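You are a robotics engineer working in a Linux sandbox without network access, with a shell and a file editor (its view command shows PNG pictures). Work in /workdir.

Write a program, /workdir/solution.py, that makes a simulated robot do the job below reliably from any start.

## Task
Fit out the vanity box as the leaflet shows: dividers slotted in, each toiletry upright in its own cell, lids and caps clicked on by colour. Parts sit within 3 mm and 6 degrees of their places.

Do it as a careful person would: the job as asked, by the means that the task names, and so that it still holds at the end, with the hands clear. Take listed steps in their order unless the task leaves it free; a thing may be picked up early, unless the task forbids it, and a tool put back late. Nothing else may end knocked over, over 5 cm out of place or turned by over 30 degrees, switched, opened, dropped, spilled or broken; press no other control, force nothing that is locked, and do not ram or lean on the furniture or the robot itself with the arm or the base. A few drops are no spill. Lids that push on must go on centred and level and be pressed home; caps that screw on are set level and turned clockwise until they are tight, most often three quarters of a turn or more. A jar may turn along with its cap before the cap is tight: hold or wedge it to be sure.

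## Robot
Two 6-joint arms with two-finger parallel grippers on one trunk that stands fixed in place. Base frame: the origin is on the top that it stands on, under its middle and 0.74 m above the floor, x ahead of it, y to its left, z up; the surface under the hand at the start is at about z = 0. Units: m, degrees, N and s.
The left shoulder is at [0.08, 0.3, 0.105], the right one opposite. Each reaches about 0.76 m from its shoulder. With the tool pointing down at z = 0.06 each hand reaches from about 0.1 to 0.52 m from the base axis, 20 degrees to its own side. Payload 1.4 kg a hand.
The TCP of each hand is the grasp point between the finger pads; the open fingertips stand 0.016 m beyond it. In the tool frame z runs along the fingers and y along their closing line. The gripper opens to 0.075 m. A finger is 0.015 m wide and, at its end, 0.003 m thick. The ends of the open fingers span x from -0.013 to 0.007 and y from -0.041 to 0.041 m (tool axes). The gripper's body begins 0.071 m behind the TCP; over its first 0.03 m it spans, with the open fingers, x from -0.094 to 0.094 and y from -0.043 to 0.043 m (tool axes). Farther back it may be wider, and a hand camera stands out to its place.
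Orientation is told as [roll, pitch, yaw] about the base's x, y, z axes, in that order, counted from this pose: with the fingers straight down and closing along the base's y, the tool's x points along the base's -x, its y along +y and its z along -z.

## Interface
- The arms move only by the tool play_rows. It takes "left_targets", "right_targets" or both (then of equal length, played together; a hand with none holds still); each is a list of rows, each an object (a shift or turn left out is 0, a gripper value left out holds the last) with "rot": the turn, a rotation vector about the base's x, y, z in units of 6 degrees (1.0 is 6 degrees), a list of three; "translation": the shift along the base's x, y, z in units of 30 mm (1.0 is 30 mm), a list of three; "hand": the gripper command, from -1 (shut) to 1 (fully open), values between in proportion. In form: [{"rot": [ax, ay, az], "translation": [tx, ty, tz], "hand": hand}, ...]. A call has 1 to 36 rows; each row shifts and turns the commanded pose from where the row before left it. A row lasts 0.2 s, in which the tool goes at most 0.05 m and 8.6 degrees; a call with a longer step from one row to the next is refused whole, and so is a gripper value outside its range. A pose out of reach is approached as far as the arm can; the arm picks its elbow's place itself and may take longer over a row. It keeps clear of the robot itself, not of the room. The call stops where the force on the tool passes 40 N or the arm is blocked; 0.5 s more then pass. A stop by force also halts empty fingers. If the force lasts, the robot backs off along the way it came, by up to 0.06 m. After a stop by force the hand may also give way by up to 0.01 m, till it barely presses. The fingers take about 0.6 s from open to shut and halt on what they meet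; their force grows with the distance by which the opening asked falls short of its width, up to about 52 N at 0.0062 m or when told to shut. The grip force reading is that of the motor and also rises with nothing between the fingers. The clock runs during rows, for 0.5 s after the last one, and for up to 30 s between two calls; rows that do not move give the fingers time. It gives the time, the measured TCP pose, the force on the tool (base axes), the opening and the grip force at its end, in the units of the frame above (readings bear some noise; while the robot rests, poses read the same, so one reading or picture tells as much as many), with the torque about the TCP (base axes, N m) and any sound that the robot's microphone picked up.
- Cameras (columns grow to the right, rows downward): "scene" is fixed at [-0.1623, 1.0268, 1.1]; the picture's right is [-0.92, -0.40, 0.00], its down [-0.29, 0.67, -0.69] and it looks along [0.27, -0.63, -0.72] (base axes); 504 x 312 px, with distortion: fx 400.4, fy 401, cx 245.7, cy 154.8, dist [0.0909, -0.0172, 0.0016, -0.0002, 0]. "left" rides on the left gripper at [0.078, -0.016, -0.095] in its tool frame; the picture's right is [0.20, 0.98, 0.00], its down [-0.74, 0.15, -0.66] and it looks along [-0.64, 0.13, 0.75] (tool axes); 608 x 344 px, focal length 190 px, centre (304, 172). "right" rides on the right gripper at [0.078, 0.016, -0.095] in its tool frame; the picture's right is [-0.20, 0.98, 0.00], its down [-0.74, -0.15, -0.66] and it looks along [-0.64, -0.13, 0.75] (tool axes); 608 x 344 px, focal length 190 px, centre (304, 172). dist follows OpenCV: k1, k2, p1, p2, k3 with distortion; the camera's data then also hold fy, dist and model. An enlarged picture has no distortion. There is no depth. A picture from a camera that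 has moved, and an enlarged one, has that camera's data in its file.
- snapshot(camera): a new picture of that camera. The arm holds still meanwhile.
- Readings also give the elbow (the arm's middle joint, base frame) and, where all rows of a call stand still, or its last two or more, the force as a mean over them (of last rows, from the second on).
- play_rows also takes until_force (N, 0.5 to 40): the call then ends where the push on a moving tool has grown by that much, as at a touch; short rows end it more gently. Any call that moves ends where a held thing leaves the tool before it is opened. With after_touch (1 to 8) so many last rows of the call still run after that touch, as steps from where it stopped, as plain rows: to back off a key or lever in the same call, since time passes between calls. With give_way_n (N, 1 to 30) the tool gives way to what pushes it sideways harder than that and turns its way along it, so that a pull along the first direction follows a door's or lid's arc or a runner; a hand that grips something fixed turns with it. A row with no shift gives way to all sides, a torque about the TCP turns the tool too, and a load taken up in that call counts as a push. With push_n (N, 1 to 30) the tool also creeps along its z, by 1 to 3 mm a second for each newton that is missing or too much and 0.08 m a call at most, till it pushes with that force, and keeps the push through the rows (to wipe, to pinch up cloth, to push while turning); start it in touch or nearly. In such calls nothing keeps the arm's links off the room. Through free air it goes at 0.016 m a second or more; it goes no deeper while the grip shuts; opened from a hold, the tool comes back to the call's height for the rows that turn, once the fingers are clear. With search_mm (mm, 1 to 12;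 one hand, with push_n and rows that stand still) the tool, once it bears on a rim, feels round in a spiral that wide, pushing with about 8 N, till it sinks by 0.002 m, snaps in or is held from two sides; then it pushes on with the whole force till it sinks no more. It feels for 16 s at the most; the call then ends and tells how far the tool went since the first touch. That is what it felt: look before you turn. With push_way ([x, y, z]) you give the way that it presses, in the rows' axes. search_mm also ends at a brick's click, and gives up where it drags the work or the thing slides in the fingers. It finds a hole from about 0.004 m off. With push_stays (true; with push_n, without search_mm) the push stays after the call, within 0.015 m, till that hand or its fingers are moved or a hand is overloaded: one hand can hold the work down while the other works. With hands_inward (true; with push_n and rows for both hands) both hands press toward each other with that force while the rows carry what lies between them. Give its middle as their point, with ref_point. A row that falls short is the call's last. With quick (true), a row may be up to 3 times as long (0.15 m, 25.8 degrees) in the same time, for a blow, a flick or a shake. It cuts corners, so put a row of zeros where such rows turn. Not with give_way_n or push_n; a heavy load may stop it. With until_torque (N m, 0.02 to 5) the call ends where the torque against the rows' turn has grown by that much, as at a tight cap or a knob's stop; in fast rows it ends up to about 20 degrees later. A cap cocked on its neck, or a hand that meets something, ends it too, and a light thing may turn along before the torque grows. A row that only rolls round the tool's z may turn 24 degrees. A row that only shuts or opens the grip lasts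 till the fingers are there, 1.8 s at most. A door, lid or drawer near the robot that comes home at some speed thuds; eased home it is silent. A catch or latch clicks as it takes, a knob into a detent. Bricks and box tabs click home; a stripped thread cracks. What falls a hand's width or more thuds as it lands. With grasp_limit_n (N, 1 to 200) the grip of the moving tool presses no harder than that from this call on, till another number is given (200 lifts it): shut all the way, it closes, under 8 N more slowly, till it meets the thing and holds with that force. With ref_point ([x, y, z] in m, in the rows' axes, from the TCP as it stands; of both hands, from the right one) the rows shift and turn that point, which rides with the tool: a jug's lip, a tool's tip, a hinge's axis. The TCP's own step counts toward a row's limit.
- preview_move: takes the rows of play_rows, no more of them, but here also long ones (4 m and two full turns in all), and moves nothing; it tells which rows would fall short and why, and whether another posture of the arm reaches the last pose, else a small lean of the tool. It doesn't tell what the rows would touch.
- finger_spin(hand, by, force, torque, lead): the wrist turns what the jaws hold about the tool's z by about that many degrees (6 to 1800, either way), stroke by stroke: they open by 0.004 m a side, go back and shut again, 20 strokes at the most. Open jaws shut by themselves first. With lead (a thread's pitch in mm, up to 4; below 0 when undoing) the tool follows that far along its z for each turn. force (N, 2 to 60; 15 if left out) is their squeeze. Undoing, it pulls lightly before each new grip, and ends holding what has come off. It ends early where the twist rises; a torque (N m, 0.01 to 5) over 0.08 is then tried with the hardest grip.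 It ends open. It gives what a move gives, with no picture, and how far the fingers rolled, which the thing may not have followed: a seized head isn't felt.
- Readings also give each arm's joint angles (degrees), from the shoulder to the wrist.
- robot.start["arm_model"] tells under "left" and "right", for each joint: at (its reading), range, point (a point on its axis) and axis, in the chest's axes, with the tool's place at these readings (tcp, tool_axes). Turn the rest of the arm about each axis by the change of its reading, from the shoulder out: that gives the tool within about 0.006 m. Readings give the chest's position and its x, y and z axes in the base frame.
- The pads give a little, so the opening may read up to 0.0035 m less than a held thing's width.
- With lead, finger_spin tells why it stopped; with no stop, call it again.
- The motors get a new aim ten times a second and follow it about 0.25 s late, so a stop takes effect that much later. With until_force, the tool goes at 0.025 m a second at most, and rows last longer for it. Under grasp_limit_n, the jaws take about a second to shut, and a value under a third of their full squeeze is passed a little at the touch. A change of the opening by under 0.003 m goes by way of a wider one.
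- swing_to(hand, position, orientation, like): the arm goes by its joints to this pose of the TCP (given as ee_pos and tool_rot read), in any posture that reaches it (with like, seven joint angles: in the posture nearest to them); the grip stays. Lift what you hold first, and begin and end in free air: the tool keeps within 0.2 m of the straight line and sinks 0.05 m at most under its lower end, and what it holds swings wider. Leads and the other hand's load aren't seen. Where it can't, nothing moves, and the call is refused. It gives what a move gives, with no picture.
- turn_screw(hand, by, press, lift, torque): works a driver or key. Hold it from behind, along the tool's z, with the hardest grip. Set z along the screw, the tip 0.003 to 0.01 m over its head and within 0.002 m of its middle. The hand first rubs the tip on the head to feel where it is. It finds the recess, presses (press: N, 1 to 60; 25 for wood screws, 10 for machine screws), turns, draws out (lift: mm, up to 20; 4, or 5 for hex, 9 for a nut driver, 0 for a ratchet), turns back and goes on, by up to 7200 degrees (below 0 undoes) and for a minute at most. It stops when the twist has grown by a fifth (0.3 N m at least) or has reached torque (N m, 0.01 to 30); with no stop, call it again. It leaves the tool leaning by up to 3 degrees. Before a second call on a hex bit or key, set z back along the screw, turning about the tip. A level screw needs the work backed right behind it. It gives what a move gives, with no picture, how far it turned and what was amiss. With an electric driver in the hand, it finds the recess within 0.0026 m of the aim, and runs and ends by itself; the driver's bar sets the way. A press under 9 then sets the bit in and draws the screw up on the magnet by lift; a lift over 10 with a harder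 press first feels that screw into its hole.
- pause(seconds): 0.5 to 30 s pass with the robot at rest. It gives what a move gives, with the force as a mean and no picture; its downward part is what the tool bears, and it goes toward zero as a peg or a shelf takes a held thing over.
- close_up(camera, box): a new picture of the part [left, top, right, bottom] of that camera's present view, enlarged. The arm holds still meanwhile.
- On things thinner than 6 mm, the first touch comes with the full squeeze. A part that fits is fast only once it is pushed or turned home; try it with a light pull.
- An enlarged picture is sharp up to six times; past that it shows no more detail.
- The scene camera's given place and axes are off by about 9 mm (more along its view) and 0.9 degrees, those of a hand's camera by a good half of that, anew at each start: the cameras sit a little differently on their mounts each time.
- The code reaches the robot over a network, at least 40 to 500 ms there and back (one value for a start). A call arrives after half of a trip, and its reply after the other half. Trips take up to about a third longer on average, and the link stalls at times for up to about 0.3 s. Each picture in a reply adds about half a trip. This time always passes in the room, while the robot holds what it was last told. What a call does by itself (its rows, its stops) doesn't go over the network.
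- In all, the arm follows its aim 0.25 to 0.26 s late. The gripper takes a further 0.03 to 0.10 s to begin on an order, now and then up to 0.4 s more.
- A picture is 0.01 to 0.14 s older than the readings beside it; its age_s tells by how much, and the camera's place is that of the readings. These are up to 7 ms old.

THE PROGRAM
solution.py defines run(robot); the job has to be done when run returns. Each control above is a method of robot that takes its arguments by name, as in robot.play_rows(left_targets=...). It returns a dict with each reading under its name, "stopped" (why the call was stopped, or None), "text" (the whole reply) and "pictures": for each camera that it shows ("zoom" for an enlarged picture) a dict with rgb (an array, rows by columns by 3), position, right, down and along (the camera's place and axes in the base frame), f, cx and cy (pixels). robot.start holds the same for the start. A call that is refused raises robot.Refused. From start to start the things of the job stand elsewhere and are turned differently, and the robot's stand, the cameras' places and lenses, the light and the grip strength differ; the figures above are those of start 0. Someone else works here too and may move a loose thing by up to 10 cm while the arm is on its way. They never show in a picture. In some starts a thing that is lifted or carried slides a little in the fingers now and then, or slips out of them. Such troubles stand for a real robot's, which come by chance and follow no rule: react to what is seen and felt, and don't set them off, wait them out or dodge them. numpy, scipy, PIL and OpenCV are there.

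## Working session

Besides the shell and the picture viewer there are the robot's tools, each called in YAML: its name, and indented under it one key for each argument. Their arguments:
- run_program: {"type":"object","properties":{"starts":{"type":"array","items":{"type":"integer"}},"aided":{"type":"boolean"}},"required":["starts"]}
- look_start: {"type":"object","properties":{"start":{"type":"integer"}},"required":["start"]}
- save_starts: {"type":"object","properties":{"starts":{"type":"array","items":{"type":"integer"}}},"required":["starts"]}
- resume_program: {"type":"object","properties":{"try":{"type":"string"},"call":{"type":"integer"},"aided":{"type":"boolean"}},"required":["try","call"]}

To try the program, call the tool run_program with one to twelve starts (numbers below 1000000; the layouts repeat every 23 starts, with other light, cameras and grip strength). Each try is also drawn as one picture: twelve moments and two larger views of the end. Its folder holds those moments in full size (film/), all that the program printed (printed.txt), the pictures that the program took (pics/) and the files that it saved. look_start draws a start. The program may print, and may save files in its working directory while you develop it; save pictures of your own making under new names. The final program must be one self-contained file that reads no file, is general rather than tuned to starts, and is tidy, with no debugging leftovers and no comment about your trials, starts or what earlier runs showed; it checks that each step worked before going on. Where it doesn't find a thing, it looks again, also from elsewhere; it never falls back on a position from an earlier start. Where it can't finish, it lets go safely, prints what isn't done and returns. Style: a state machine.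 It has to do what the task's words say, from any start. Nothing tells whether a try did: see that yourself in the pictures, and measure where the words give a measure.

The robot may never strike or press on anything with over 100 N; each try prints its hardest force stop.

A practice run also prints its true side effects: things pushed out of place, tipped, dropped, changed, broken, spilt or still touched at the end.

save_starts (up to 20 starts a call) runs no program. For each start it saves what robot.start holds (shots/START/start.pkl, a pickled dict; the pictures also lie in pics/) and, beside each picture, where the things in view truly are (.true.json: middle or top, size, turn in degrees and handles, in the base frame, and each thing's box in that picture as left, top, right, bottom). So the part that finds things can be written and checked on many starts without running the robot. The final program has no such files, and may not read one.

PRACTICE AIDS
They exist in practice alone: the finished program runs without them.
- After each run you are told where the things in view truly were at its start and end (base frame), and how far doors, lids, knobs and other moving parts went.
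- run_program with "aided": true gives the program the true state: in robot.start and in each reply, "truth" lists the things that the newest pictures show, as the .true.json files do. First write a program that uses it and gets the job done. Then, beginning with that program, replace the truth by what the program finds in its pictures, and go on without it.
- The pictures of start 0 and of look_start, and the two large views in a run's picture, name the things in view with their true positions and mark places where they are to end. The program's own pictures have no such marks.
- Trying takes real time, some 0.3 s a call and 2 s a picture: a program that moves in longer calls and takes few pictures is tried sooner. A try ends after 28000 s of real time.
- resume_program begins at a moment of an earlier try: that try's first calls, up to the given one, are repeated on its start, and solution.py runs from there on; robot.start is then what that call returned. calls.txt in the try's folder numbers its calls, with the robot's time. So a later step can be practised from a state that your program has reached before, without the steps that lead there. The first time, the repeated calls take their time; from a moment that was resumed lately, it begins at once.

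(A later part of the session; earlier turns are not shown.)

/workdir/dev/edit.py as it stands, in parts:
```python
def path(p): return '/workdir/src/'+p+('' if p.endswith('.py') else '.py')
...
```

run_program:
  starts: [142,143,144,145,146,147,148,149]

```text
start 142: the program ran to its end; ended at 1735 s after 1127 calls; force stops 2, the hardest at 43 N; side effects: none; picture: runs/049_start142/film.png
truly, at the start (base frame, m): vanity box middle [0.398, 0.124, 0.023], turned -88.0 degrees; long divider middle [0.213, 0.435, 0.025], turned -90.0 degrees; short divider middle [0.313, 0.435, 0.025], turned -90.0 degrees; long divider middle [0.263, 0.435, 0.025], turned -90.0 degrees; short divider middle [0.363, 0.435, 0.025], turned -90.0 degrees; rose water bottle middle [0.312, 0.253, 0.043], turned 179.0 degrees; hair oil bottle middle [0.433, 0.49, 0.055], turned -108.0 degrees; talc tin middle [0.589, 0.395, 0.051], turned 12.0 degrees; cotton bud tub middle [0.307, -0.1, 0.048], turned -172.0 degrees; sandal soap carton middle [0.496, -0.16, 0.041], turned 134.0 degrees; henna carton middle [0.473, -0.084, 0.046], turned -68.0 degrees; cold cream pot middle [0.123, 0.083, 0.028], turned 68.0 degrees; balm pot middle [0.365, -0.332, 0.028], turned 57.0 degrees; face clay pot middle [0.372, -0.181, 0.036], turned -172.0 degrees; rose water cap middle [0.304, -0.311, 0.013], turned -15.0 degrees; hair oil cap middle [0.296, -0.193, 0.018], turned 39.0 degrees
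truly, at the end (base frame, m): vanity box middle [0.398, 0.123, 0.023], turned -88.0 degrees; long divider middle [0.426, 0.124, 0.027], turned 92.0 degrees; short divider middle [0.397, 0.155, 0.027], turned -178.0 degrees; long divider middle [0.369, 0.122, 0.027], turned 92.0 degrees; short divider middle [0.399, 0.092, 0.027], turned -178.0 degrees; rose water bottle middle [0.452, 0.189, 0.052], turned 132.0 degrees; hair oil bottle middle [0.454, 0.125, 0.057], turned -17.0 degrees; talc tin middle [0.457, 0.063, 0.061], turned -37.0 degrees; cotton bud tub middle [0.395, 0.187, 0.05], turned -116.0 degrees; sandal soap carton middle [0.397, 0.124, 0.043], turned 92.0 degrees; henna carton middle [0.4, 0.06, 0.048], turned -88.0 degrees; cold cream pot middle [0.338, 0.185, 0.038], turned 146.0 degrees; balm pot middle [0.342, 0.122, 0.038], turned 66.0 degrees; face clay pot middle [0.375, -0.186, 0.036], turned -172.0 degrees; rose water cap middle [0.452, 0.189, 0.092], turned 98.0 degrees; hair oil cap middle [0.454, 0.125, 0.102], turned 59.0 degrees
slot_in, long divider: it sticks in its slots
stand_in, rose water bottle: the part does not show in the fingers
stand_in, rose water bottle: a pose is out of reach
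put_on, rose water cap: stopped in row 3 (right hand): the arm was blocked; the commanded pose is now the measured one
stand_in, cold cream pot: the part does not show in the fingers
grasp, face clay pot: the fingers do not get round it
grasp, face clay pot: something holds the hand back
grasp, face clay pot: something holds the hand back
grasp, face clay pot: something holds the hand back
grasp, face clay pot: stopped in row 16 (right hand): the force on the tool passed its limit at 43 N (the readings are from after the stop); the commanded pose is now the measured one
grasp, face clay pot: something holds the hand back
grasp, face clay pot: something holds the hand back
grasp, face clay pot: something holds the hand back
grasp, face clay pot: something holds the hand back
grasp, face clay pot: stopped in row 16 (right hand): the force on the tool passed its limit at 43 N (the readings are from after the stop); the commanded pose is now the measured one
Not done: face clay pot, face clay lid

start 143: the program ran to its end; ended at 1736 s after 1276 calls; force stops 0; side effects: none; picture: runs/049_start143/film.png
truly, at the start (base frame, m): vanity box middle [0.302, -0.001, 0.023], turned 107.0 degrees; long divider middle [0.163, 0.285, 0.025], turned -90.0 degrees; short divider middle [0.263, 0.285, 0.025], turned -90.0 degrees; long divider middle [0.213, 0.285, 0.025], turned -90.0 degrees; short divider middle [0.313, 0.285, 0.025], turned -90.0 degrees; rose water bottle middle [0.412, 0.476, 0.042], turned 162.0 degrees; hair oil bottle middle [0.535, 0.397, 0.021], turned 91.0 degrees; talc tin middle [0.289, 0.417, 0.059], turned -15.0 degrees; cotton bud tub middle [0.53, -0.309, 0.022], turned 93.0 degrees; sandal soap carton middle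 [0.377, -0.271, 0.041], turned -170.0 degrees; henna carton middle [0.512, -0.382, 0.022], turned 120.0 degrees; cold cream pot middle [0.268, -0.203, 0.036], turned 143.0 degrees; balm pot middle [0.39, -0.128, 0.021], turned 4.0 degrees; face clay pot middle [0.316, -0.473, 0.031], turned 79.0 degrees; hair oil cap middle [0.261, -0.313, 0.018], turned -176.0 degrees; cold cream lid middle [0.168, -0.186, 0.015], turned 84.0 degrees
truly, at the end (base frame, m): vanity box middle [0.302, -0.001, 0.023], turned 107.0 degrees; long divider middle [0.275, -0.009, 0.027], turned -73.0 degrees; short divider middle [0.311, -0.031, 0.027], turned -163.0 degrees; long divider middle [0.329, 0.008, 0.027], turned -73.0 degrees; short divider middle [0.292, 0.029, 0.027], turned -163.0 degrees; rose water bottle middle [0.267, -0.077, 0.052], turned 56.0 degrees; hair oil bottle middle [0.247, -0.018, 0.057], turned 176.0 degrees; talc tin middle [0.228, 0.042, 0.061], turned -115.0 degrees; cotton bud tub middle [0.32, -0.061, 0.05], turned 48.0 degrees; sandal soap carton middle [0.301, 0.0, 0.043], turned -73.0 degrees; henna carton middle [0.282, 0.06, 0.048], turned 107.0 degrees; cold cream pot middle [0.373, -0.043, 0.038], turned 172.0 degrees; balm pot middle [0.356, 0.015, 0.038], turned 78.0 degrees; face clay pot middle [0.337, 0.076, 0.038], turned -176.0 degrees; rose water cap middle [0.267, -0.077, 0.092], turned 65.0 degrees; hair oil cap middle [0.247, -0.018, 0.102], turned -8.0 degrees
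The vanity box is fitted out.

start 144: the program ran to its end; ended at 1300 s after 952 calls; force stops 0; side effects: none; picture: runs/049_start144/film.png
truly, at the start (base frame, m): vanity box middle [0.384, -0.078, 0.023], turned 4.0 degrees; long divider middle [0.19, 0.226, 0.025], turned -88.0 degrees; short divider middle [0.29, 0.229, 0.025], turned -88.0 degrees; long divider middle [0.24, 0.228, 0.025], turned -88.0 degrees; short divider middle [0.34, 0.231, 0.025], turned -88.0 degrees; rose water bottle middle [0.398, 0.304, 0.05], turned -45.0 degrees; hair oil bottle middle [0.358, 0.044, 0.047], turned 58.0 degrees; talc tin middle [0.213, -0.082, 0.051], turned 0.0 degrees; cotton bud tub middle [0.369, -0.493, 0.048], turned -29.0 degrees; sandal soap carton middle [0.376, -0.282, 0.041], turned 90.0 degrees; henna carton middle [0.556, -0.575, 0.038], turned -85.0 degrees; cold cream pot middle [0.374, -0.4, 0.036], turned 31.0 degrees; balm pot middle [0.222, -0.34, 0.036], turned 70.0 degrees; face clay pot middle [0.102, -0.505, 0.028], turned -93.0 degrees; hair oil cap middle [0.318, -0.331, 0.018], turned 130.0 degrees; cold cream lid middle [0.172, -0.25, 0.012], turned 74.0 degrees
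truly, at the end (base frame, m): vanity box middle [0.384, -0.078, 0.023], turned 4.0 degrees; long divider middle [0.383, -0.05, 0.027], turned 4.0 degrees; short divider middle [0.353, -0.08, 0.027], turned -87.0 degrees; long divider middle [0.386, -0.106, 0.027], turned 4.0 degrees; short divider middle [0.416, -0.076, 0.027], turned -86.0 degrees; rose water bottle middle [0.318, -0.025, 0.052], turned 8.0 degrees; hair oil bottle middle [0.38, -0.021, 0.057], turned -97.0 degrees; talc tin middle [0.444, -0.018, 0.061], turned -1.0 degrees; cotton bud tub middle [0.321, -0.082, 0.05], turned -163.0 degrees; sandal soap carton middle [0.384, -0.078, 0.043], turned -176.0 degrees; henna carton middle [0.447, -0.076, 0.048], turned 3.0 degrees; cold cream pot middle [0.325, -0.139, 0.038], turned 8.0 degrees; balm pot middle [0.387, -0.134, 0.038], turned 52.0 degrees; face clay pot middle [0.45, -0.131, 0.038], turned -20.0 degrees; rose water cap middle [0.318, -0.025, 0.092], turned 141.0 degrees; hair oil cap middle [0.38, -0.021, 0.102], turned 43.0 degrees
grasp, rose water cap: the grip is amiss
The vanity box is fitted out.

start 145: the program ran to its end; ended at 1665 s after 1093 calls; force stops 0; side effects: none; picture: runs/049_start145/film.png
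truly, at the start (base frame, m): vanity box middle [0.364, 0.069, 0.023], turned 161.0 degrees; long divider middle [0.194, 0.379, 0.025], turned -90.0 degrees; short divider middle [0.294, 0.379, 0.025], turned -90.0 degrees; long divider middle [0.244, 0.379, 0.025], turned -90.0 degrees; short divider middle [0.344, 0.38, 0.025], turned -90.0 degrees; rose water bottle middle [0.328, 0.248, 0.05], turned -166.0 degrees; hair oil bottle middle [0.435, 0.482, 0.055], turned -128.0 degrees; talc tin middle [0.45, 0.368, 0.059], turned 44.0 degrees; cotton bud tub middle [0.567, -0.273, 0.022], turned -85.0 degrees; sandal soap carton middle [0.371, -0.17, 0.041], turned 58.0 degrees; henna carton middle [0.212, -0.444, 0.038], turned -42.0 degrees; cold cream pot middle [0.389, -0.38, 0.028], turned 88.0 degrees; balm pot middle [0.383, -0.275, 0.036], turned -14.0 degrees; face clay pot middle [0.303, -0.383, 0.028], turned 31.0 degrees; rose water cap middle [0.283, -0.282, 0.018], turned 127.0 degrees; hair oil cap middle [0.263, -0.235, 0.018], turned -96.0 degrees
truly, at the end (base frame, m): vanity box middle [0.364, 0.069, 0.023], turned 161.0 degrees; long divider middle [0.355, 0.042, 0.027], turned 161.0 degrees; short divider middle [0.394, 0.059, 0.027], turned 71.0 degrees; long divider middle [0.374, 0.096, 0.027], turned 161.0 degrees; short divider middle [0.334, 0.079, 0.027], turned -109.0 degrees; rose water bottle middle [0.404, -0.006, 0.052], turned 173.0 degrees; hair oil bottle middle [0.345, 0.016, 0.057], turned -167.0 degrees; talc tin middle [0.286, 0.036, 0.061], turned 12.0 degrees; cotton bud tub middle [0.424, 0.048, 0.05], turned 139.0 degrees; sandal soap carton middle [0.364, 0.068, 0.043], turned 160.0 degrees; henna carton middle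 [0.305, 0.091, 0.048], turned 159.0 degrees; cold cream pot middle [0.442, 0.104, 0.038], turned -138.0 degrees; balm pot middle [0.383, 0.122, 0.038], turned -30.0 degrees; face clay pot middle [0.324, 0.144, 0.038], turned 61.0 degrees; rose water cap middle [0.404, -0.006, 0.092], turned -56.0 degrees; hair oil cap middle [0.345, 0.016, 0.102], turned 68.0 degrees
slot_in, short divider: it sticks in its slots
The vanity box is fitted out.

start 146: the program ran to its end; ended at 1587 s after 930 calls; force stops 0; side effects: none; picture: runs/049_start146/film.png
truly, at the start (base frame, m): vanity box middle [0.377, 0.012, 0.023], turned -87.0 degrees; long divider middle [0.209, 0.346, 0.025], turned -89.0 degrees; short divider middle [0.309, 0.348, 0.025], turned -89.0 degrees; long divider middle [0.259, 0.347, 0.025], turned -89.0 degrees; short divider middle [0.359, 0.349, 0.025], turned -89.0 degrees; rose water bottle middle [0.12, 0.413, 0.021], turned -88.0 degrees; hair oil bottle middle [0.354, 0.155, 0.038], turned -10.0 degrees; talc tin middle [0.14, 0.063, 0.051], turned -89.0 degrees; cotton bud tub middle [0.464, -0.206, 0.048], turned -54.0 degrees; sandal soap carton middle [0.446, -0.452, 0.033], turned -160.0 degrees; henna carton middle [0.298, -0.322, 0.046], turned -87.0 degrees; cold cream pot middle [0.523, -0.288, 0.032], turned -88.0 degrees; balm pot middle [0.093, -0.019, 0.028], turned 175.0 degrees; face clay pot middle [0.39, -0.151, 0.036], turned 169.0 degrees; rose water cap middle [0.299, -0.424, 0.01], turned -64.0 degrees; hair oil cap middle [0.32, -0.262, 0.018], turned -69.0 degrees
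truly, at the end (base frame, m): vanity box middle [0.377, 0.012, 0.023], turned -87.0 degrees; long divider middle [0.405, 0.014, 0.027], turned 93.0 degrees; short divider middle [0.375, 0.043, 0.027], turned -177.0 degrees; long divider middle [0.348, 0.011, 0.027], turned 93.0 degrees; short divider middle [0.379, -0.019, 0.027], turned -177.0 degrees; rose water bottle middle [0.43, 0.078, 0.052], turned 7.0 degrees; hair oil bottle middle [0.434, 0.015, 0.057], turned 167.0 degrees; talc tin middle [0.437, -0.048, 0.061], turned -145.0 degrees; cotton bud tub middle [0.374, 0.075, 0.05], turned -25.0 degrees; sandal soap carton middle [0.377, 0.012, 0.043], turned -87.0 degrees; henna carton middle [0.38, -0.051, 0.048], turned -87.0 degrees; cold cream pot middle [0.317, 0.071, 0.038], turned -55.0 degrees; balm pot middle [0.32, 0.01, 0.038], turned 27.0 degrees; face clay pot middle [0.323, -0.054, 0.038], turned 33.0 degrees; rose water cap middle [0.43, 0.078, 0.092], turned -33.0 degrees; hair oil cap middle [0.434, 0.015, 0.102], turned -21.0 degrees
The vanity box is fitted out.

start 147: the program ran to its end; ended at 3842 s after 2336 calls; force stops 0; side effects: none; picture: runs/049_start147/film.png
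truly, at the start (base frame, m): vanity box middle [0.287, 0.043, 0.023], turned -92.0 degrees; long divider middle [0.187, 0.346, 0.025], turned -97.0 degrees; short divider middle [0.286, 0.334, 0.025], turned -97.0 degrees; long divider middle [0.237, 0.34, 0.025], turned -97.0 degrees; short divider middle [0.336, 0.329, 0.025], turned -97.0 degrees; rose water bottle middle [0.501, 0.516, 0.021], turned 170.0 degrees; hair oil bottle middle [0.377, 0.334, 0.055], turned 173.0 degrees; talc tin middle [0.373, 0.215, 0.059], turned 120.0 degrees; cotton bud tub middle [0.459, 0.084, 0.04], turned 88.0 degrees; sandal soap carton middle [0.418, -0.143, 0.041], turned -165.0 degrees; henna carton middle [0.577, -0.289, 0.022], turned -94.0 degrees; cold cream pot middle [0.452, -0.354, 0.036], turned -14.0 degrees; balm pot middle [0.482, -0.429, 0.028], turned -75.0 degrees; face clay pot middle [0.33, -0.432, 0.028], turned -40.0 degrees; rose water cap middle [0.289, -0.336, 0.018], turned -166.0 degrees; hair oil cap middle [0.298, -0.265, 0.018], turned -90.0 degrees
truly, at the end (base frame, m): vanity box middle [0.303, 0.051, 0.023], turned -90.0 degrees; long divider middle [0.275, 0.051, 0.027], turned 90.0 degrees; short divider middle [0.295, 0.328, 0.013], turned -96.0 degrees; long divider middle [0.099, 0.345, 0.003], turned -113.0 degrees; short divider middle [0.32, 0.327, 0.027], turned -96.0 degrees; rose water bottle middle [0.246, -0.013, 0.052], turned 129.0 degrees; hair oil bottle middle [0.247, 0.051, 0.057], turned 159.0 degrees; talc tin middle [0.245, 0.115, 0.061], turned -119.0 degrees; cotton bud tub middle [0.303, -0.011, 0.05], turned 39.0 degrees; sandal soap carton middle [0.303, 0.05, 0.043], turned 91.0 degrees; henna carton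 middle [0.302, 0.114, 0.048], turned 89.0 degrees; cold cream pot middle [0.359, -0.011, 0.038], turned 91.0 degrees; balm pot middle [0.361, 0.051, 0.038], turned 23.0 degrees; face clay pot middle [0.347, 0.116, 0.038], turned 63.0 degrees; rose water cap middle [0.246, -0.013, 0.092], turned -51.0 degrees; hair oil cap middle [0.247, 0.051, 0.102], turned 20.0 degrees
grasp, long divider: the grip is amiss
grasp, long divider: the grip is amiss
grasp, short divider: the fingers do not get round it
approach, short divider: something holds the hand back
grasp, short divider: the fingers do not get round it
grasp, short divider: the grip is amiss
stand_in, talc tin: it does not go into its cell
grasp, henna carton: something holds the hand back
stand_in, face clay pot: it does not go into its cell
stand_in, face clay pot: it does not go into its cell
grasp, face clay pot: the fingers do not get round it
grasp, face clay pot: the grip is amiss
grasp, face clay pot: the fingers do not get round it
grasp, face clay pot: the fingers do not get round it
grasp, face clay pot: the fingers do not get round it
grasp, face clay pot: something holds the hand back
grasp, balm lid: the fingers do not get round it
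stand_in, henna carton: it does not go into its cell
stand_in, henna carton: as it is held, there is no room for the fingers
grasp, sandal soap carton: something holds the hand back
Not done: long divider, short divider, short divider, face clay pot, face clay lid

start 148: the program ran to its end; ended at 1390 s after 1036 calls; force stops 0; side effects: none; picture: runs/049_start148/film.png
truly, at the start (base frame, m): vanity box middle [0.323, 0.181, 0.023], turned 27.0 degrees; long divider middle [0.208, 0.479, 0.025], turned -86.0 degrees; short divider middle [0.308, 0.485, 0.025], turned -86.0 degrees; long divider middle [0.258, 0.482, 0.025], turned -86.0 degrees; short divider middle [0.358, 0.488, 0.025], turned -86.0 degrees; rose water bottle middle [0.404, 0.521, 0.05], turned -105.0 degrees; hair oil bottle middle [0.333, 0.705, 0.021], turned 3.0 degrees; sandal soap carton middle [0.36, -0.183, 0.041], turned -161.0 degrees; henna carton middle [0.641, -0.14, 0.038], turned 131.0 degrees; cold cream pot middle [0.304, -0.371, 0.028], turned 69.0 degrees; balm pot middle [0.371, -0.278, 0.036], turned -28.0 degrees; face clay pot middle [0.093, -0.103, 0.028], turned -68.0 degrees; rose water cap middle [0.285, -0.24, 0.018], turned -107.0 degrees; hair oil cap middle [0.298, -0.165, 0.018], turned -90.0 degrees; cold cream lid middle [0.179, -0.075, 0.013], turned -14.0 degrees; balm lid middle [0.223, -0.187, 0.015], turned -1.0 degrees
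truly, at the end (base frame, m): vanity box middle [0.323, 0.181, 0.023], turned 27.0 degrees; long divider middle [0.309, 0.207, 0.027], turned -153.0 degrees; short divider middle [0.294, 0.167, 0.027], turned 117.0 degrees; long divider middle [0.335, 0.156, 0.027], turned -153.0 degrees; short divider middle [0.351, 0.196, 0.027], turned 117.0 degrees; rose water bottle middle [0.241, 0.204, 0.052], turned -30.0 degrees; hair oil bottle middle [0.297, 0.232, 0.057], turned 138.0 degrees; talc tin middle [0.353, 0.26, 0.061], turned -129.0 degrees; cotton bud tub middle [0.266, 0.153, 0.05], turned 100.0 degrees; sandal soap carton middle [0.321, 0.181, 0.043], turned -153.0 degrees; henna carton middle [0.378, 0.21, 0.048], turned -153.0 degrees; cold cream pot middle [0.293, 0.103, 0.038], turned 130.0 degrees; balm pot middle [0.348, 0.132, 0.038], turned 73.0 degrees; face clay pot middle [0.404, 0.16, 0.038], turned -10.0 degrees; rose water cap middle [0.241, 0.204, 0.092], turned -106.0 degrees; hair oil cap middle [0.297, 0.232, 0.102], turned -49.0 degrees
The vanity box is fitted out.

start 149: the program ran to its end; ended at 1536 s after 1044 calls; force stops 0; side effects: none; picture: runs/049_start149/film.png
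truly, at the start (base frame, m): vanity box middle [0.366, 0.055, 0.023], turned 178.0 degrees; long divider middle [0.203, 0.35, 0.025], turned -93.0 degrees; short divider middle [0.303, 0.345, 0.025], turned -93.0 degrees; long divider middle [0.253, 0.348, 0.025], turned -93.0 degrees; short divider middle [0.353, 0.343, 0.025], turned -93.0 degrees; rose water bottle middle [0.394, 0.47, 0.05], turned -74.0 degrees; hair oil bottle middle [0.395, 0.304, 0.055], turned -104.0 degrees; talc tin middle [0.324, 0.178, 0.051], turned -21.0 degrees; cotton bud tub middle [0.429, -0.108, 0.04], turned -30.0 degrees; sandal soap carton middle [0.522, -0.267, 0.038], turned 145.0 degrees; henna carton middle [0.356, -0.453, 0.038], turned 65.0 degrees; cold cream pot middle [0.361, -0.314, 0.036], turned -5.0 degrees; balm pot middle [0.108, 0.029, 0.028], turned -132.0 degrees; face clay pot middle [0.239, -0.495, 0.028], turned 116.0 degrees; rose water cap middle [0.283, -0.33, 0.018], turned 160.0 degrees; hair oil cap middle [0.278, -0.264, 0.018], turned 152.0 degrees
truly, at the end (base frame, m): vanity box middle [0.366, 0.055, 0.023], turned 178.0 degrees; long divider middle [0.364, 0.026, 0.027], turned 178.0 degrees; short divider middle [0.397, 0.054, 0.027], turned 88.0 degrees; long divider middle [0.367, 0.083, 0.027], turned 178.0 degrees; short divider middle [0.334, 0.056, 0.027], turned 88.0 degrees; rose water bottle middle [0.426, -0.006, 0.052], turned -150.0 degrees; hair oil bottle middle [0.364, -0.002, 0.057], turned -7.0 degrees; talc tin middle [0.302, 0.0, 0.061], turned 44.0 degrees; cotton bud tub middle [0.429, 0.053, 0.05], turned -80.0 degrees; sandal soap carton middle [0.365, 0.055, 0.043], turned 178.0 degrees; henna carton middle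 [0.302, 0.056, 0.048], turned 178.0 degrees; cold cream pot middle [0.431, 0.109, 0.038], turned 157.0 degrees; balm pot middle [0.368, 0.112, 0.038], turned -25.0 degrees; face clay pot middle [0.305, 0.115, 0.038], turned -64.0 degrees; rose water cap middle [0.426, -0.006, 0.092], turned -8.0 degrees; hair oil cap middle [0.364, -0.002, 0.102], turned 165.0 degrees
stand_in, cotton bud tub: a pose is out of reach
The vanity box is fitted out.
```

```bash
cd /workdir/runs; ls 049_start142 049_start142/pics | head -20; ls 049_start142/pics | wc -l; grep -n "stopped\|blocked" 049_start142/calls.txt | cut -c1-250 | head; sed -n 1,5p 049_start142/calls.txt | cut -c1-300; cat ../dev/m1.py
```

```text
049_start142:
calls.txt
film
film.png
pics
printed.txt
solution.py

049_start142/pics:
000_left.json
000_left.png
000_right.json
000_right.png
000_scene.json
000_scene.png
011_left.json
011_left.png
015_left.json
015_left.png
018_left.json
532
1 0.9 s swing_to
2 1.1 s preview_move
3 4.1 s play_rows
4 4.9 s swing_to
5 5.2 s preview_move
import sys, cv2, numpy as np, glob
run = sys.argv[1]; ims = []
for k in sys.argv[2:]:
    f = glob.glob(f'/workdir/runs/{run}/pics/{int(k):03d}_*.png')[0]
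    im = cv2.imread(f); s = min(420 / im.shape[1], 250 / im.shape[0]); im = cv2.resize(im, None, fx=s, fy=s, interpolation=cv2.INTER_AREA)
    c = np.zeros((250, 420, 3), np.uint8); c[:im.shape[0], :im.shape[1]] = im
    cv2.putText(c, k, (5, 18), 0, 0.6, (0, 255, 255), 2); ims.append(c)
while len(ims) % 3: ims.append(ims[0] * 0)
cv2.imwrite('/workdir/dev/a.png', np.vstack([np.hstack(ims[i:i + 3]) for i in range(0, len(ims), 3)]))
```

View /workdir/runs/049_start142/film.png

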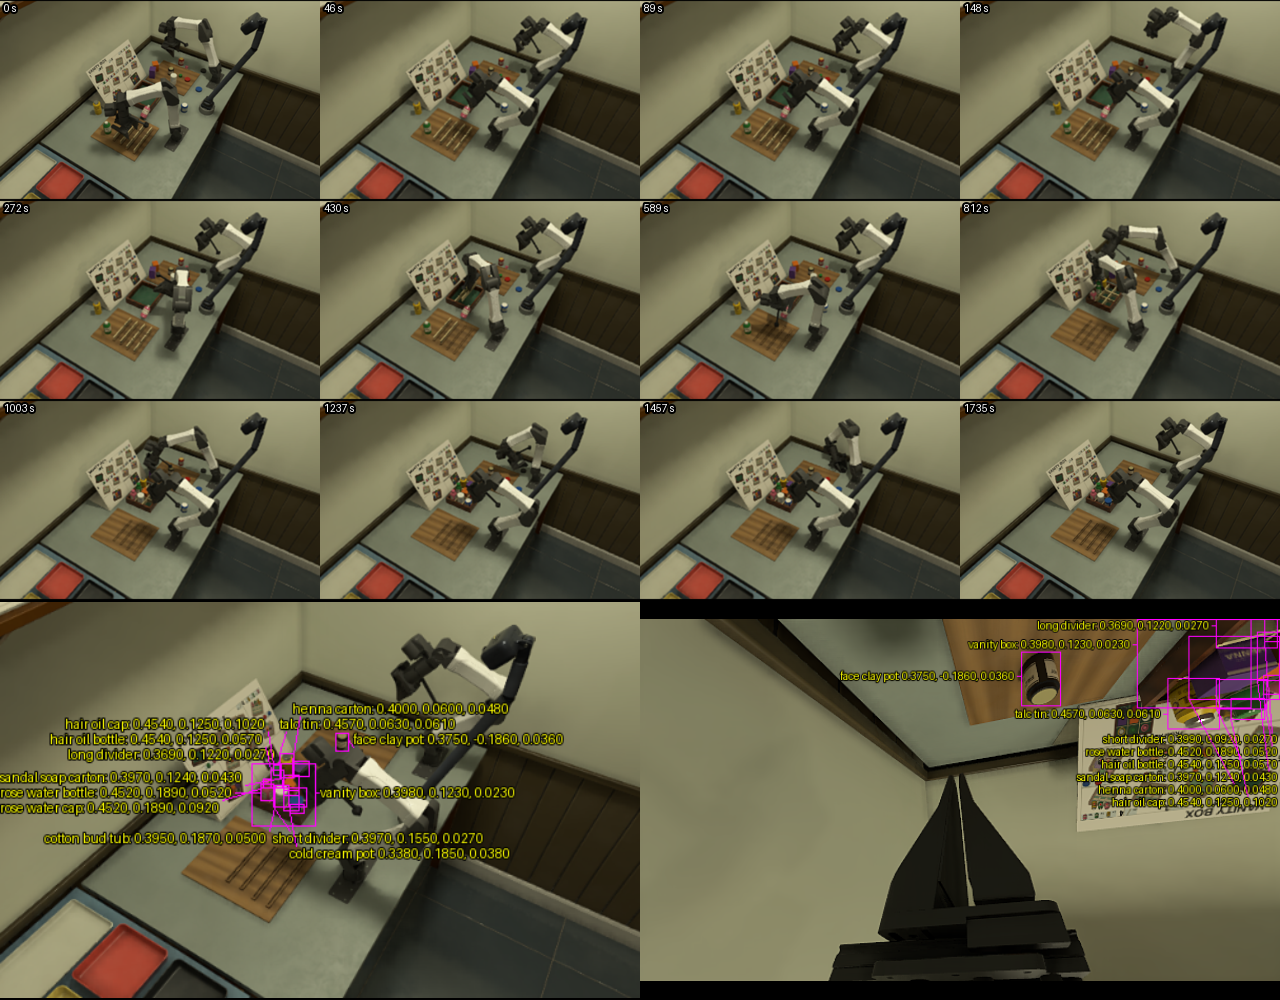

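View /workdir/runs/049_start147/film.png

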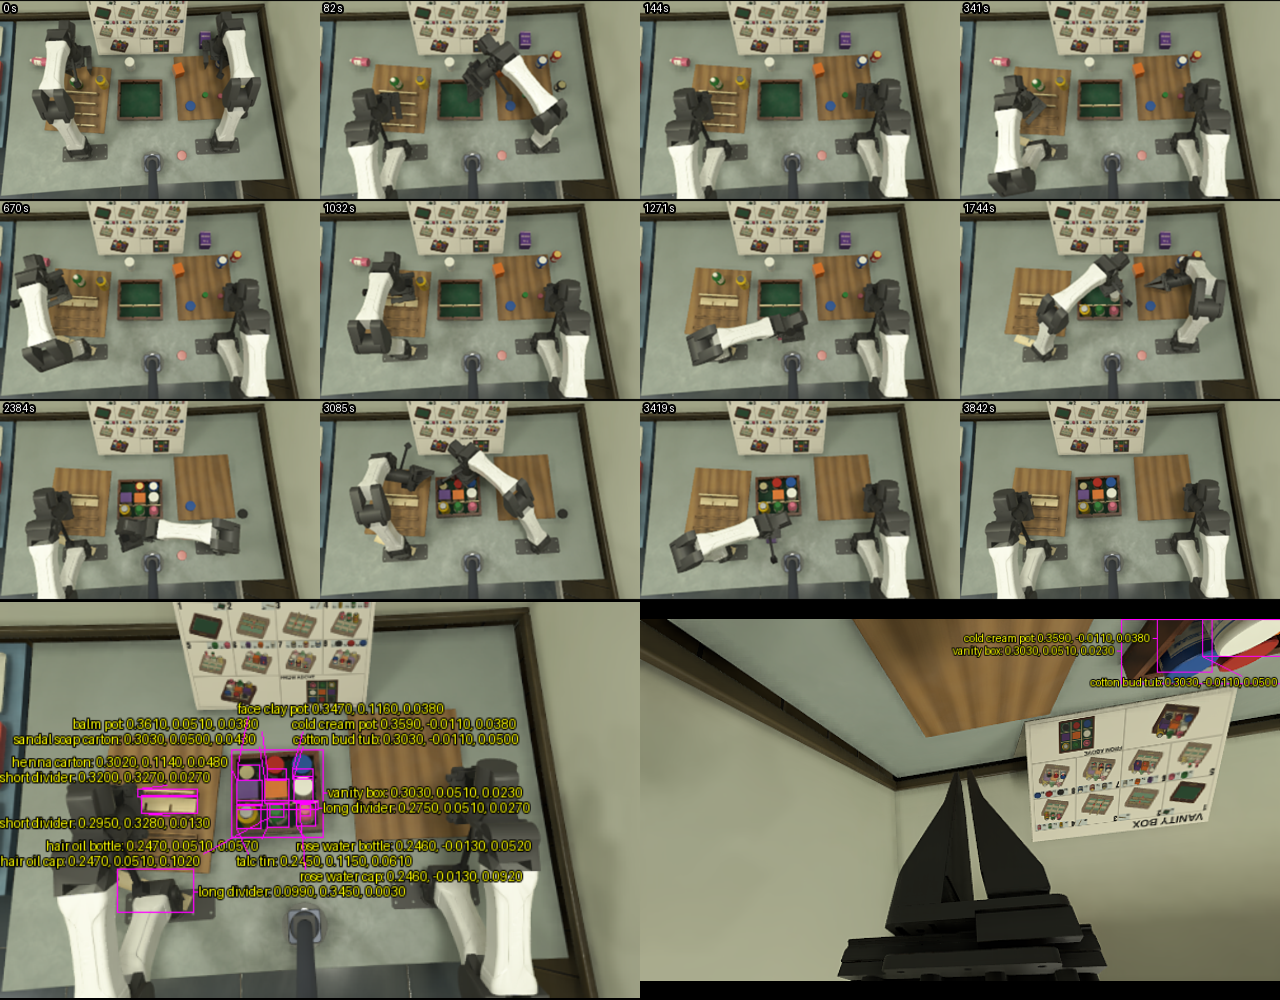

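```bash
cd /workdir/runs; python3 - <<'EOF'
import glob,os,re
for run,a,b in(('049_start142',1180,1560),('049_start147',215,700)):
    T={int(l.split()[0]):(float(l.split()[1]),l.split()[3]) for l in open(run+'/calls.txt') if l[0].isdigit()}
    print(run,[(int(os.path.basename(f).split('_')[0]),os.path.basename(f).split('_')[1][:1],round(T[int(os.path.basename(f).split('_')[0])][0])) for f in sorted(glob.glob(run+'/pics/*.png'),key=lambda f:int(os.path.basename(f).split('_')[0]))[3:] if a<T[int(os.path.basename(f).split('_')[0])][0]<b])
EOF
cat 049_start142/pics/011_left.json | head -c 600; sed -n 242,320p ../src/k_room.py
```

```text
{"position": [0.0665, 0.0745, 0.3048], "right": [0.109, 0.9653, -0.2374], "down": [0.4139, 0.1731, 0.8938], "along": [0.9038, -0.1957, -0.3806], "f": 189.9, "cx": 304.0, "cy": 172.0, "age_s": 0.092}    def recognise(self, part, shot):
        """The pose at which a close view shows a part near where it was last seen, or None.

        A flat rest is preferred. The colour of a glossy cover is trusted less than that of other parts.
        """
        def trial(T, error, firm, bonus=0.0):
            thing = part.at(T)
            fit = Fit([shot], self.things(part) + [thing], {thing: firm}, (), stages_for(shot, thing, error))
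            return fit.share[thing] + bonus, fit.length[thing], weigh(evidence, part, thing.T[None])[0], thing.T

        evidence, foot = self.evidence([shot], part), part.corners[:, 2].min()
        if part.kind == "divider" and self.stands_upright(part):
            tried = [trial(part.T, 8, firmness((4, 4, 2), (0.03, 0.7, 1.5), part.T))]
        else:
            found = self.candidates(evidence, part, [part.centre[:2]], (foot - 8 * MM, foot + 5 * MM))
            tried = [trial(part.T, 8, LOOSE)] + [trial(T, 3, LOOSE) for merit, T, _ in found if merit > found[0][0] - 0.25]
            tried += [trial(self.laid_flat(part, T), 6, FLAT, 0.05) for T in [part.T] + [each[3] for each in tried[1:]]]
        longest, trust = max(length for _, length, _, _ in tried) + 1, 0.4 if part.kind == "cover" else 1.0
        share, _, merit, T = max(tried, key=lambda each: (each[0] - 0.3) * each[1] / longest + 0.5 * trust * each[2])
        say("recognise", [f"{s:.2f}/{n:.0f}/{m:.2f}/t{angle_between(T[:3, 2], EZ) / DEG:.0f}" for s, n, m, T in tried])  # dev
        if share < 0.38 or share + trust * merit < 0.4:
            return None
        return T if part.lettering is None else self.right_way_up(part, T, shot)

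    def right_way_up(self, part, T, shot):
        """T or its reverse, whichever puts the part's lettering where the view shows print; else the one it had before."""
        poses, inks = [T, part.reversed(T)], []
        points = np.array([apply(each, part.lettering) for each in poses])
        to, uv = points - shot.eye, shot.project(points)
        depth = cast(shot.hiders + self.things(part) + [part.at(T)], shot.eye, unit(to).reshape(-1, 3))[1].reshape(to.shape[:3])
        legible = norm(np.diff(uv, axis=2)).min(2, keepdims=True) > 0.6
        shown = (shot.inside(uv, 2) & (depth > norm(to) - 1.5 * MM) & legible).all(2)
        for columns, seen in zip(uv, shown):
            if seen.sum() >= 5:
                colour = np.log(sample(shot.soft, columns[seen]) + 10)
                inks.append(np.abs(np.diff(colour, 2, axis=1)).mean())
        say("ink", np.round(inks, 4), shown.sum(1))  # dev
        if len(inks) == 2 and max(inks) > max(3 * min(inks), 0.04):
            part.top_known = True
            return poses[np.argmax(inks)]
        along = T[:3, 2] @ part.T[:3, 2]
        part.top_known &= abs(along) > 0.7
        return poses[int(along < 0 and (part.top_known or not part.round))]

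    def stands_upright(self, part):
        return part.T[2, 2] > np.cos(12 * DEG)

    def register(self, shot, *without):
        """Fits a camera's pose to the box and the dividers in it; tells whether that worked."""
        camera, marks = shot.T, [self.box] + [part for part in self.parts if part.kind == "divider" and part.placed]
        fit = Fit([shot], self.things(*without), {shot: firmness(8, 1.5)}, marks, stages_for(shot, self.box, 8))
        length = sum(fit.length.values())
        share = sum(fit.share[mark] * fit.length[mark] for mark in marks) / (length + 1)
        say("register", f"{share:.2f}/{length:.0f}", (twist_to(camera, shot.T) * U6).round(1))  # dev
        if share < 0.38 or length < 200:
            shot.T = camera
            return False
        return True

    def inspect(self, part, shots):
        """Finds a part near its place in the box; tells whether it shows there."""
        before, part.T = part.T, nearest_turn(part, self.goal(part), part.T)
        if part.kind == "divider":
            free = {part: firmness((0.7, 0.7, 4), (0.1, 2, 0.3), part.T)}
        elif part.kind == "cover":
            free = {part: firmness((2, 2, 3), 3), part.host: STANDING}
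        else:
            free = {part: STANDING}
        fit = Fit(shots, self.things(), {**free, **dict.fromkeys(shots, REGISTERED)}, (), stages_for(shots[0], part, 4))
        say("inspect", [f"{fit.share[p]:.2f}/{fit.length[p]:.0f}" for p in fit.share])  # dev
        if fit.share[part] < 0.35:
            part.T = before
        return part.T is not before

    def is_home(self, part, shift, turn=4.5 * DEG):
        goal = nearest_turn(part, self.goal(part), part.T)
        ends = np.array([-EX, EX]) * part.size[0] / 2 if part.kind == "divider" else np.zeros((1, 3))
        off = (apply(part.T, ends) - apply(goal, ends)) * (1 if part.kind in ("divider", "cover") else [1, 1, 0])
        return norm(off).max() < shift and norm(twist_to(goal, part.T)[3:]) < turnTraceback (most recent call last):
  File "<stdin>", line 4, in <module>
KeyError: 1128
```

```bash
cd /workdir/runs; python3 - <<'EOF'
import glob,os,re
for run,a,b in(('049_start142',1230,1560),('049_start147',215,700)):
    T={int(l.split()[0]):(float(l.split()[1]),l.split()[3]) for l in open(run+'/calls.txt') if l[0].isdigit()}
    P=sorted((int(os.path.basename(f).split('_')[0]),os.path.basename(f).split('_')[1][:1]) for f in glob.glob(run+'/pics/*.png'))
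    print(run,' '.join(f'{n}{s}@{T[n][0]:.0f}' for n,s in P if n in T and a<T[n][0]<b))
EOF
```

```text
049_start142 901z@1261 902z@1268 903z@1271 904z@1271 911z@1281 925z@1347 926z@1347 927z@1348 928z@1348 936z@1384 937z@1384 943z@1408 944z@1415 949z@1421 952z@1425 962z@1458 974z@1497 985z@1548
049_start147 92r@228 96r@236 99r@239 105r@246 108r@248 112r@260 118z@277 122z@281 125z@283 144z@300 145z@300 153z@311 154z@311 164z@327 167z@330 171z@341 178z@350 179z@351 180z@352 181z@354 189z@370 191z@374 205z@400 218z@434 221l@444 226r@453 232l@469 235l@474 238l@478 244r@490 249l@500 255r@518 259r@521 265l@537 270r@546 275l@560 281r@575 286l@587 292r@601 297r@609 303r@614 307r@625 310r@629 315l@635 318l@644 322l@647 325l@652 330r@655 336z@670
```

```bash
cd /workdir/dev; python3 m1.py 049_start142 925 926 936 937 943 944 949 952 962 974 985 911; cp a.png a142.png; python3 m1.py 049_start147 118 122 125 178 179 181 189 191 205 218 221 232 238 249 336; cp a.png a147.png; sed -n '187,222p' ../runs/049_start147/calls.txt | tr '\n' ';'; echo; sed -n '936,990p' ../runs/049_start142/calls.txt | tr '\n' ';'
```

```text
187 369.4 s play_rows;188 369.6 s snapshot;189 370.2 s preview_move;190 373.9 s play_rows;191 374.3 s preview_move;192 378.6 s play_rows;193 378.8 s snapshot;194 379.4 s preview_move;195 383.7 s play_rows;196 384.1 s preview_move;197 387.6 s play_rows;198 387.7 s snapshot;199 391.1 s preview_move;200 393.2 s play_rows;201 393.4 s snapshot;202 394.2 s preview_move;203 399.1 s play_rows;204 399.2 s snapshot;205 399.9 s preview_move;206 406.6 s play_rows;207 407.0 s preview_move;208 411.2 s play_rows;209 411.4 s snapshot;210 415.1 s preview_move;211 419.4 s play_rows;212 419.8 s preview_move;213 423.1 s play_rows;214 423.3 s snapshot;215 423.9 s preview_move;216 427.2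 s play_rows;217 427.6 s preview_move;218 434.5 s play_rows;219 434.7 s snapshot;220 435.7 s preview_move;221 443.6 s play_rows;222 444.9 s play_rows;
936 1384.1 s play_rows;937 1384.2 s close_up;938 1385.6 s play_rows;939 1385.7 s preview_move;940 1389.4 s play_rows;941 1389.5 s preview_move;942 1391.6 s play_rows;943 1408.0 s preview_move;944 1415.3 s play_rows;945 1415.4 s close_up;946 1416.7 s play_rows;947 1416.8 s preview_move;948 1420.4 s play_rows;949 1421.2 s play_rows;950 1422.0 s swing_to;951 1422.1 s preview_move;952 1425.3 s play_rows;953 1443.0 s preview_move;954 1450.7 s play_rows;955 1452.1 s play_rows;956 1452.2 s close_up;957 1453.5 s play_rows;958 1453.6 s preview_move;959 1456.8 s play_rows;960 1457.6 s play_rows;961 1458.4 s swing_to;962 1458.5 s preview_move;963 1460.9 s play_rows;964 1477.9 s preview_move;965 1485.7 s play_rows;966 1488.2 s play_rows;967 1488.3 s close_up;968 1489.6 s play_rows;969 1489.7 s preview_move;970 1493.1 s play_rows;971 1493.9 s play_rows;972 1494.7 s swing_to;973 1494.8 s preview_move;974 1496.8 s play_rows;975 1515.2 s preview_move;976 1521.8 s play_rows;977 1521.8 s close_up;978 1523.0 s play_rows;979 1523.1 s preview_move;980 1526.1 s play_rows;981 1526.8 s play_rows;982 1527.7 s swing_to;983 1527.8 s preview_move;984 1530.2 s play_rows;985 1548.0 s preview_move;986 1552.6 s play_rows;987 1552.7 s close_up;988 1554.0 s play_rows;989 1554.1 s preview_move;990 1557.7 s play_rows;
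```

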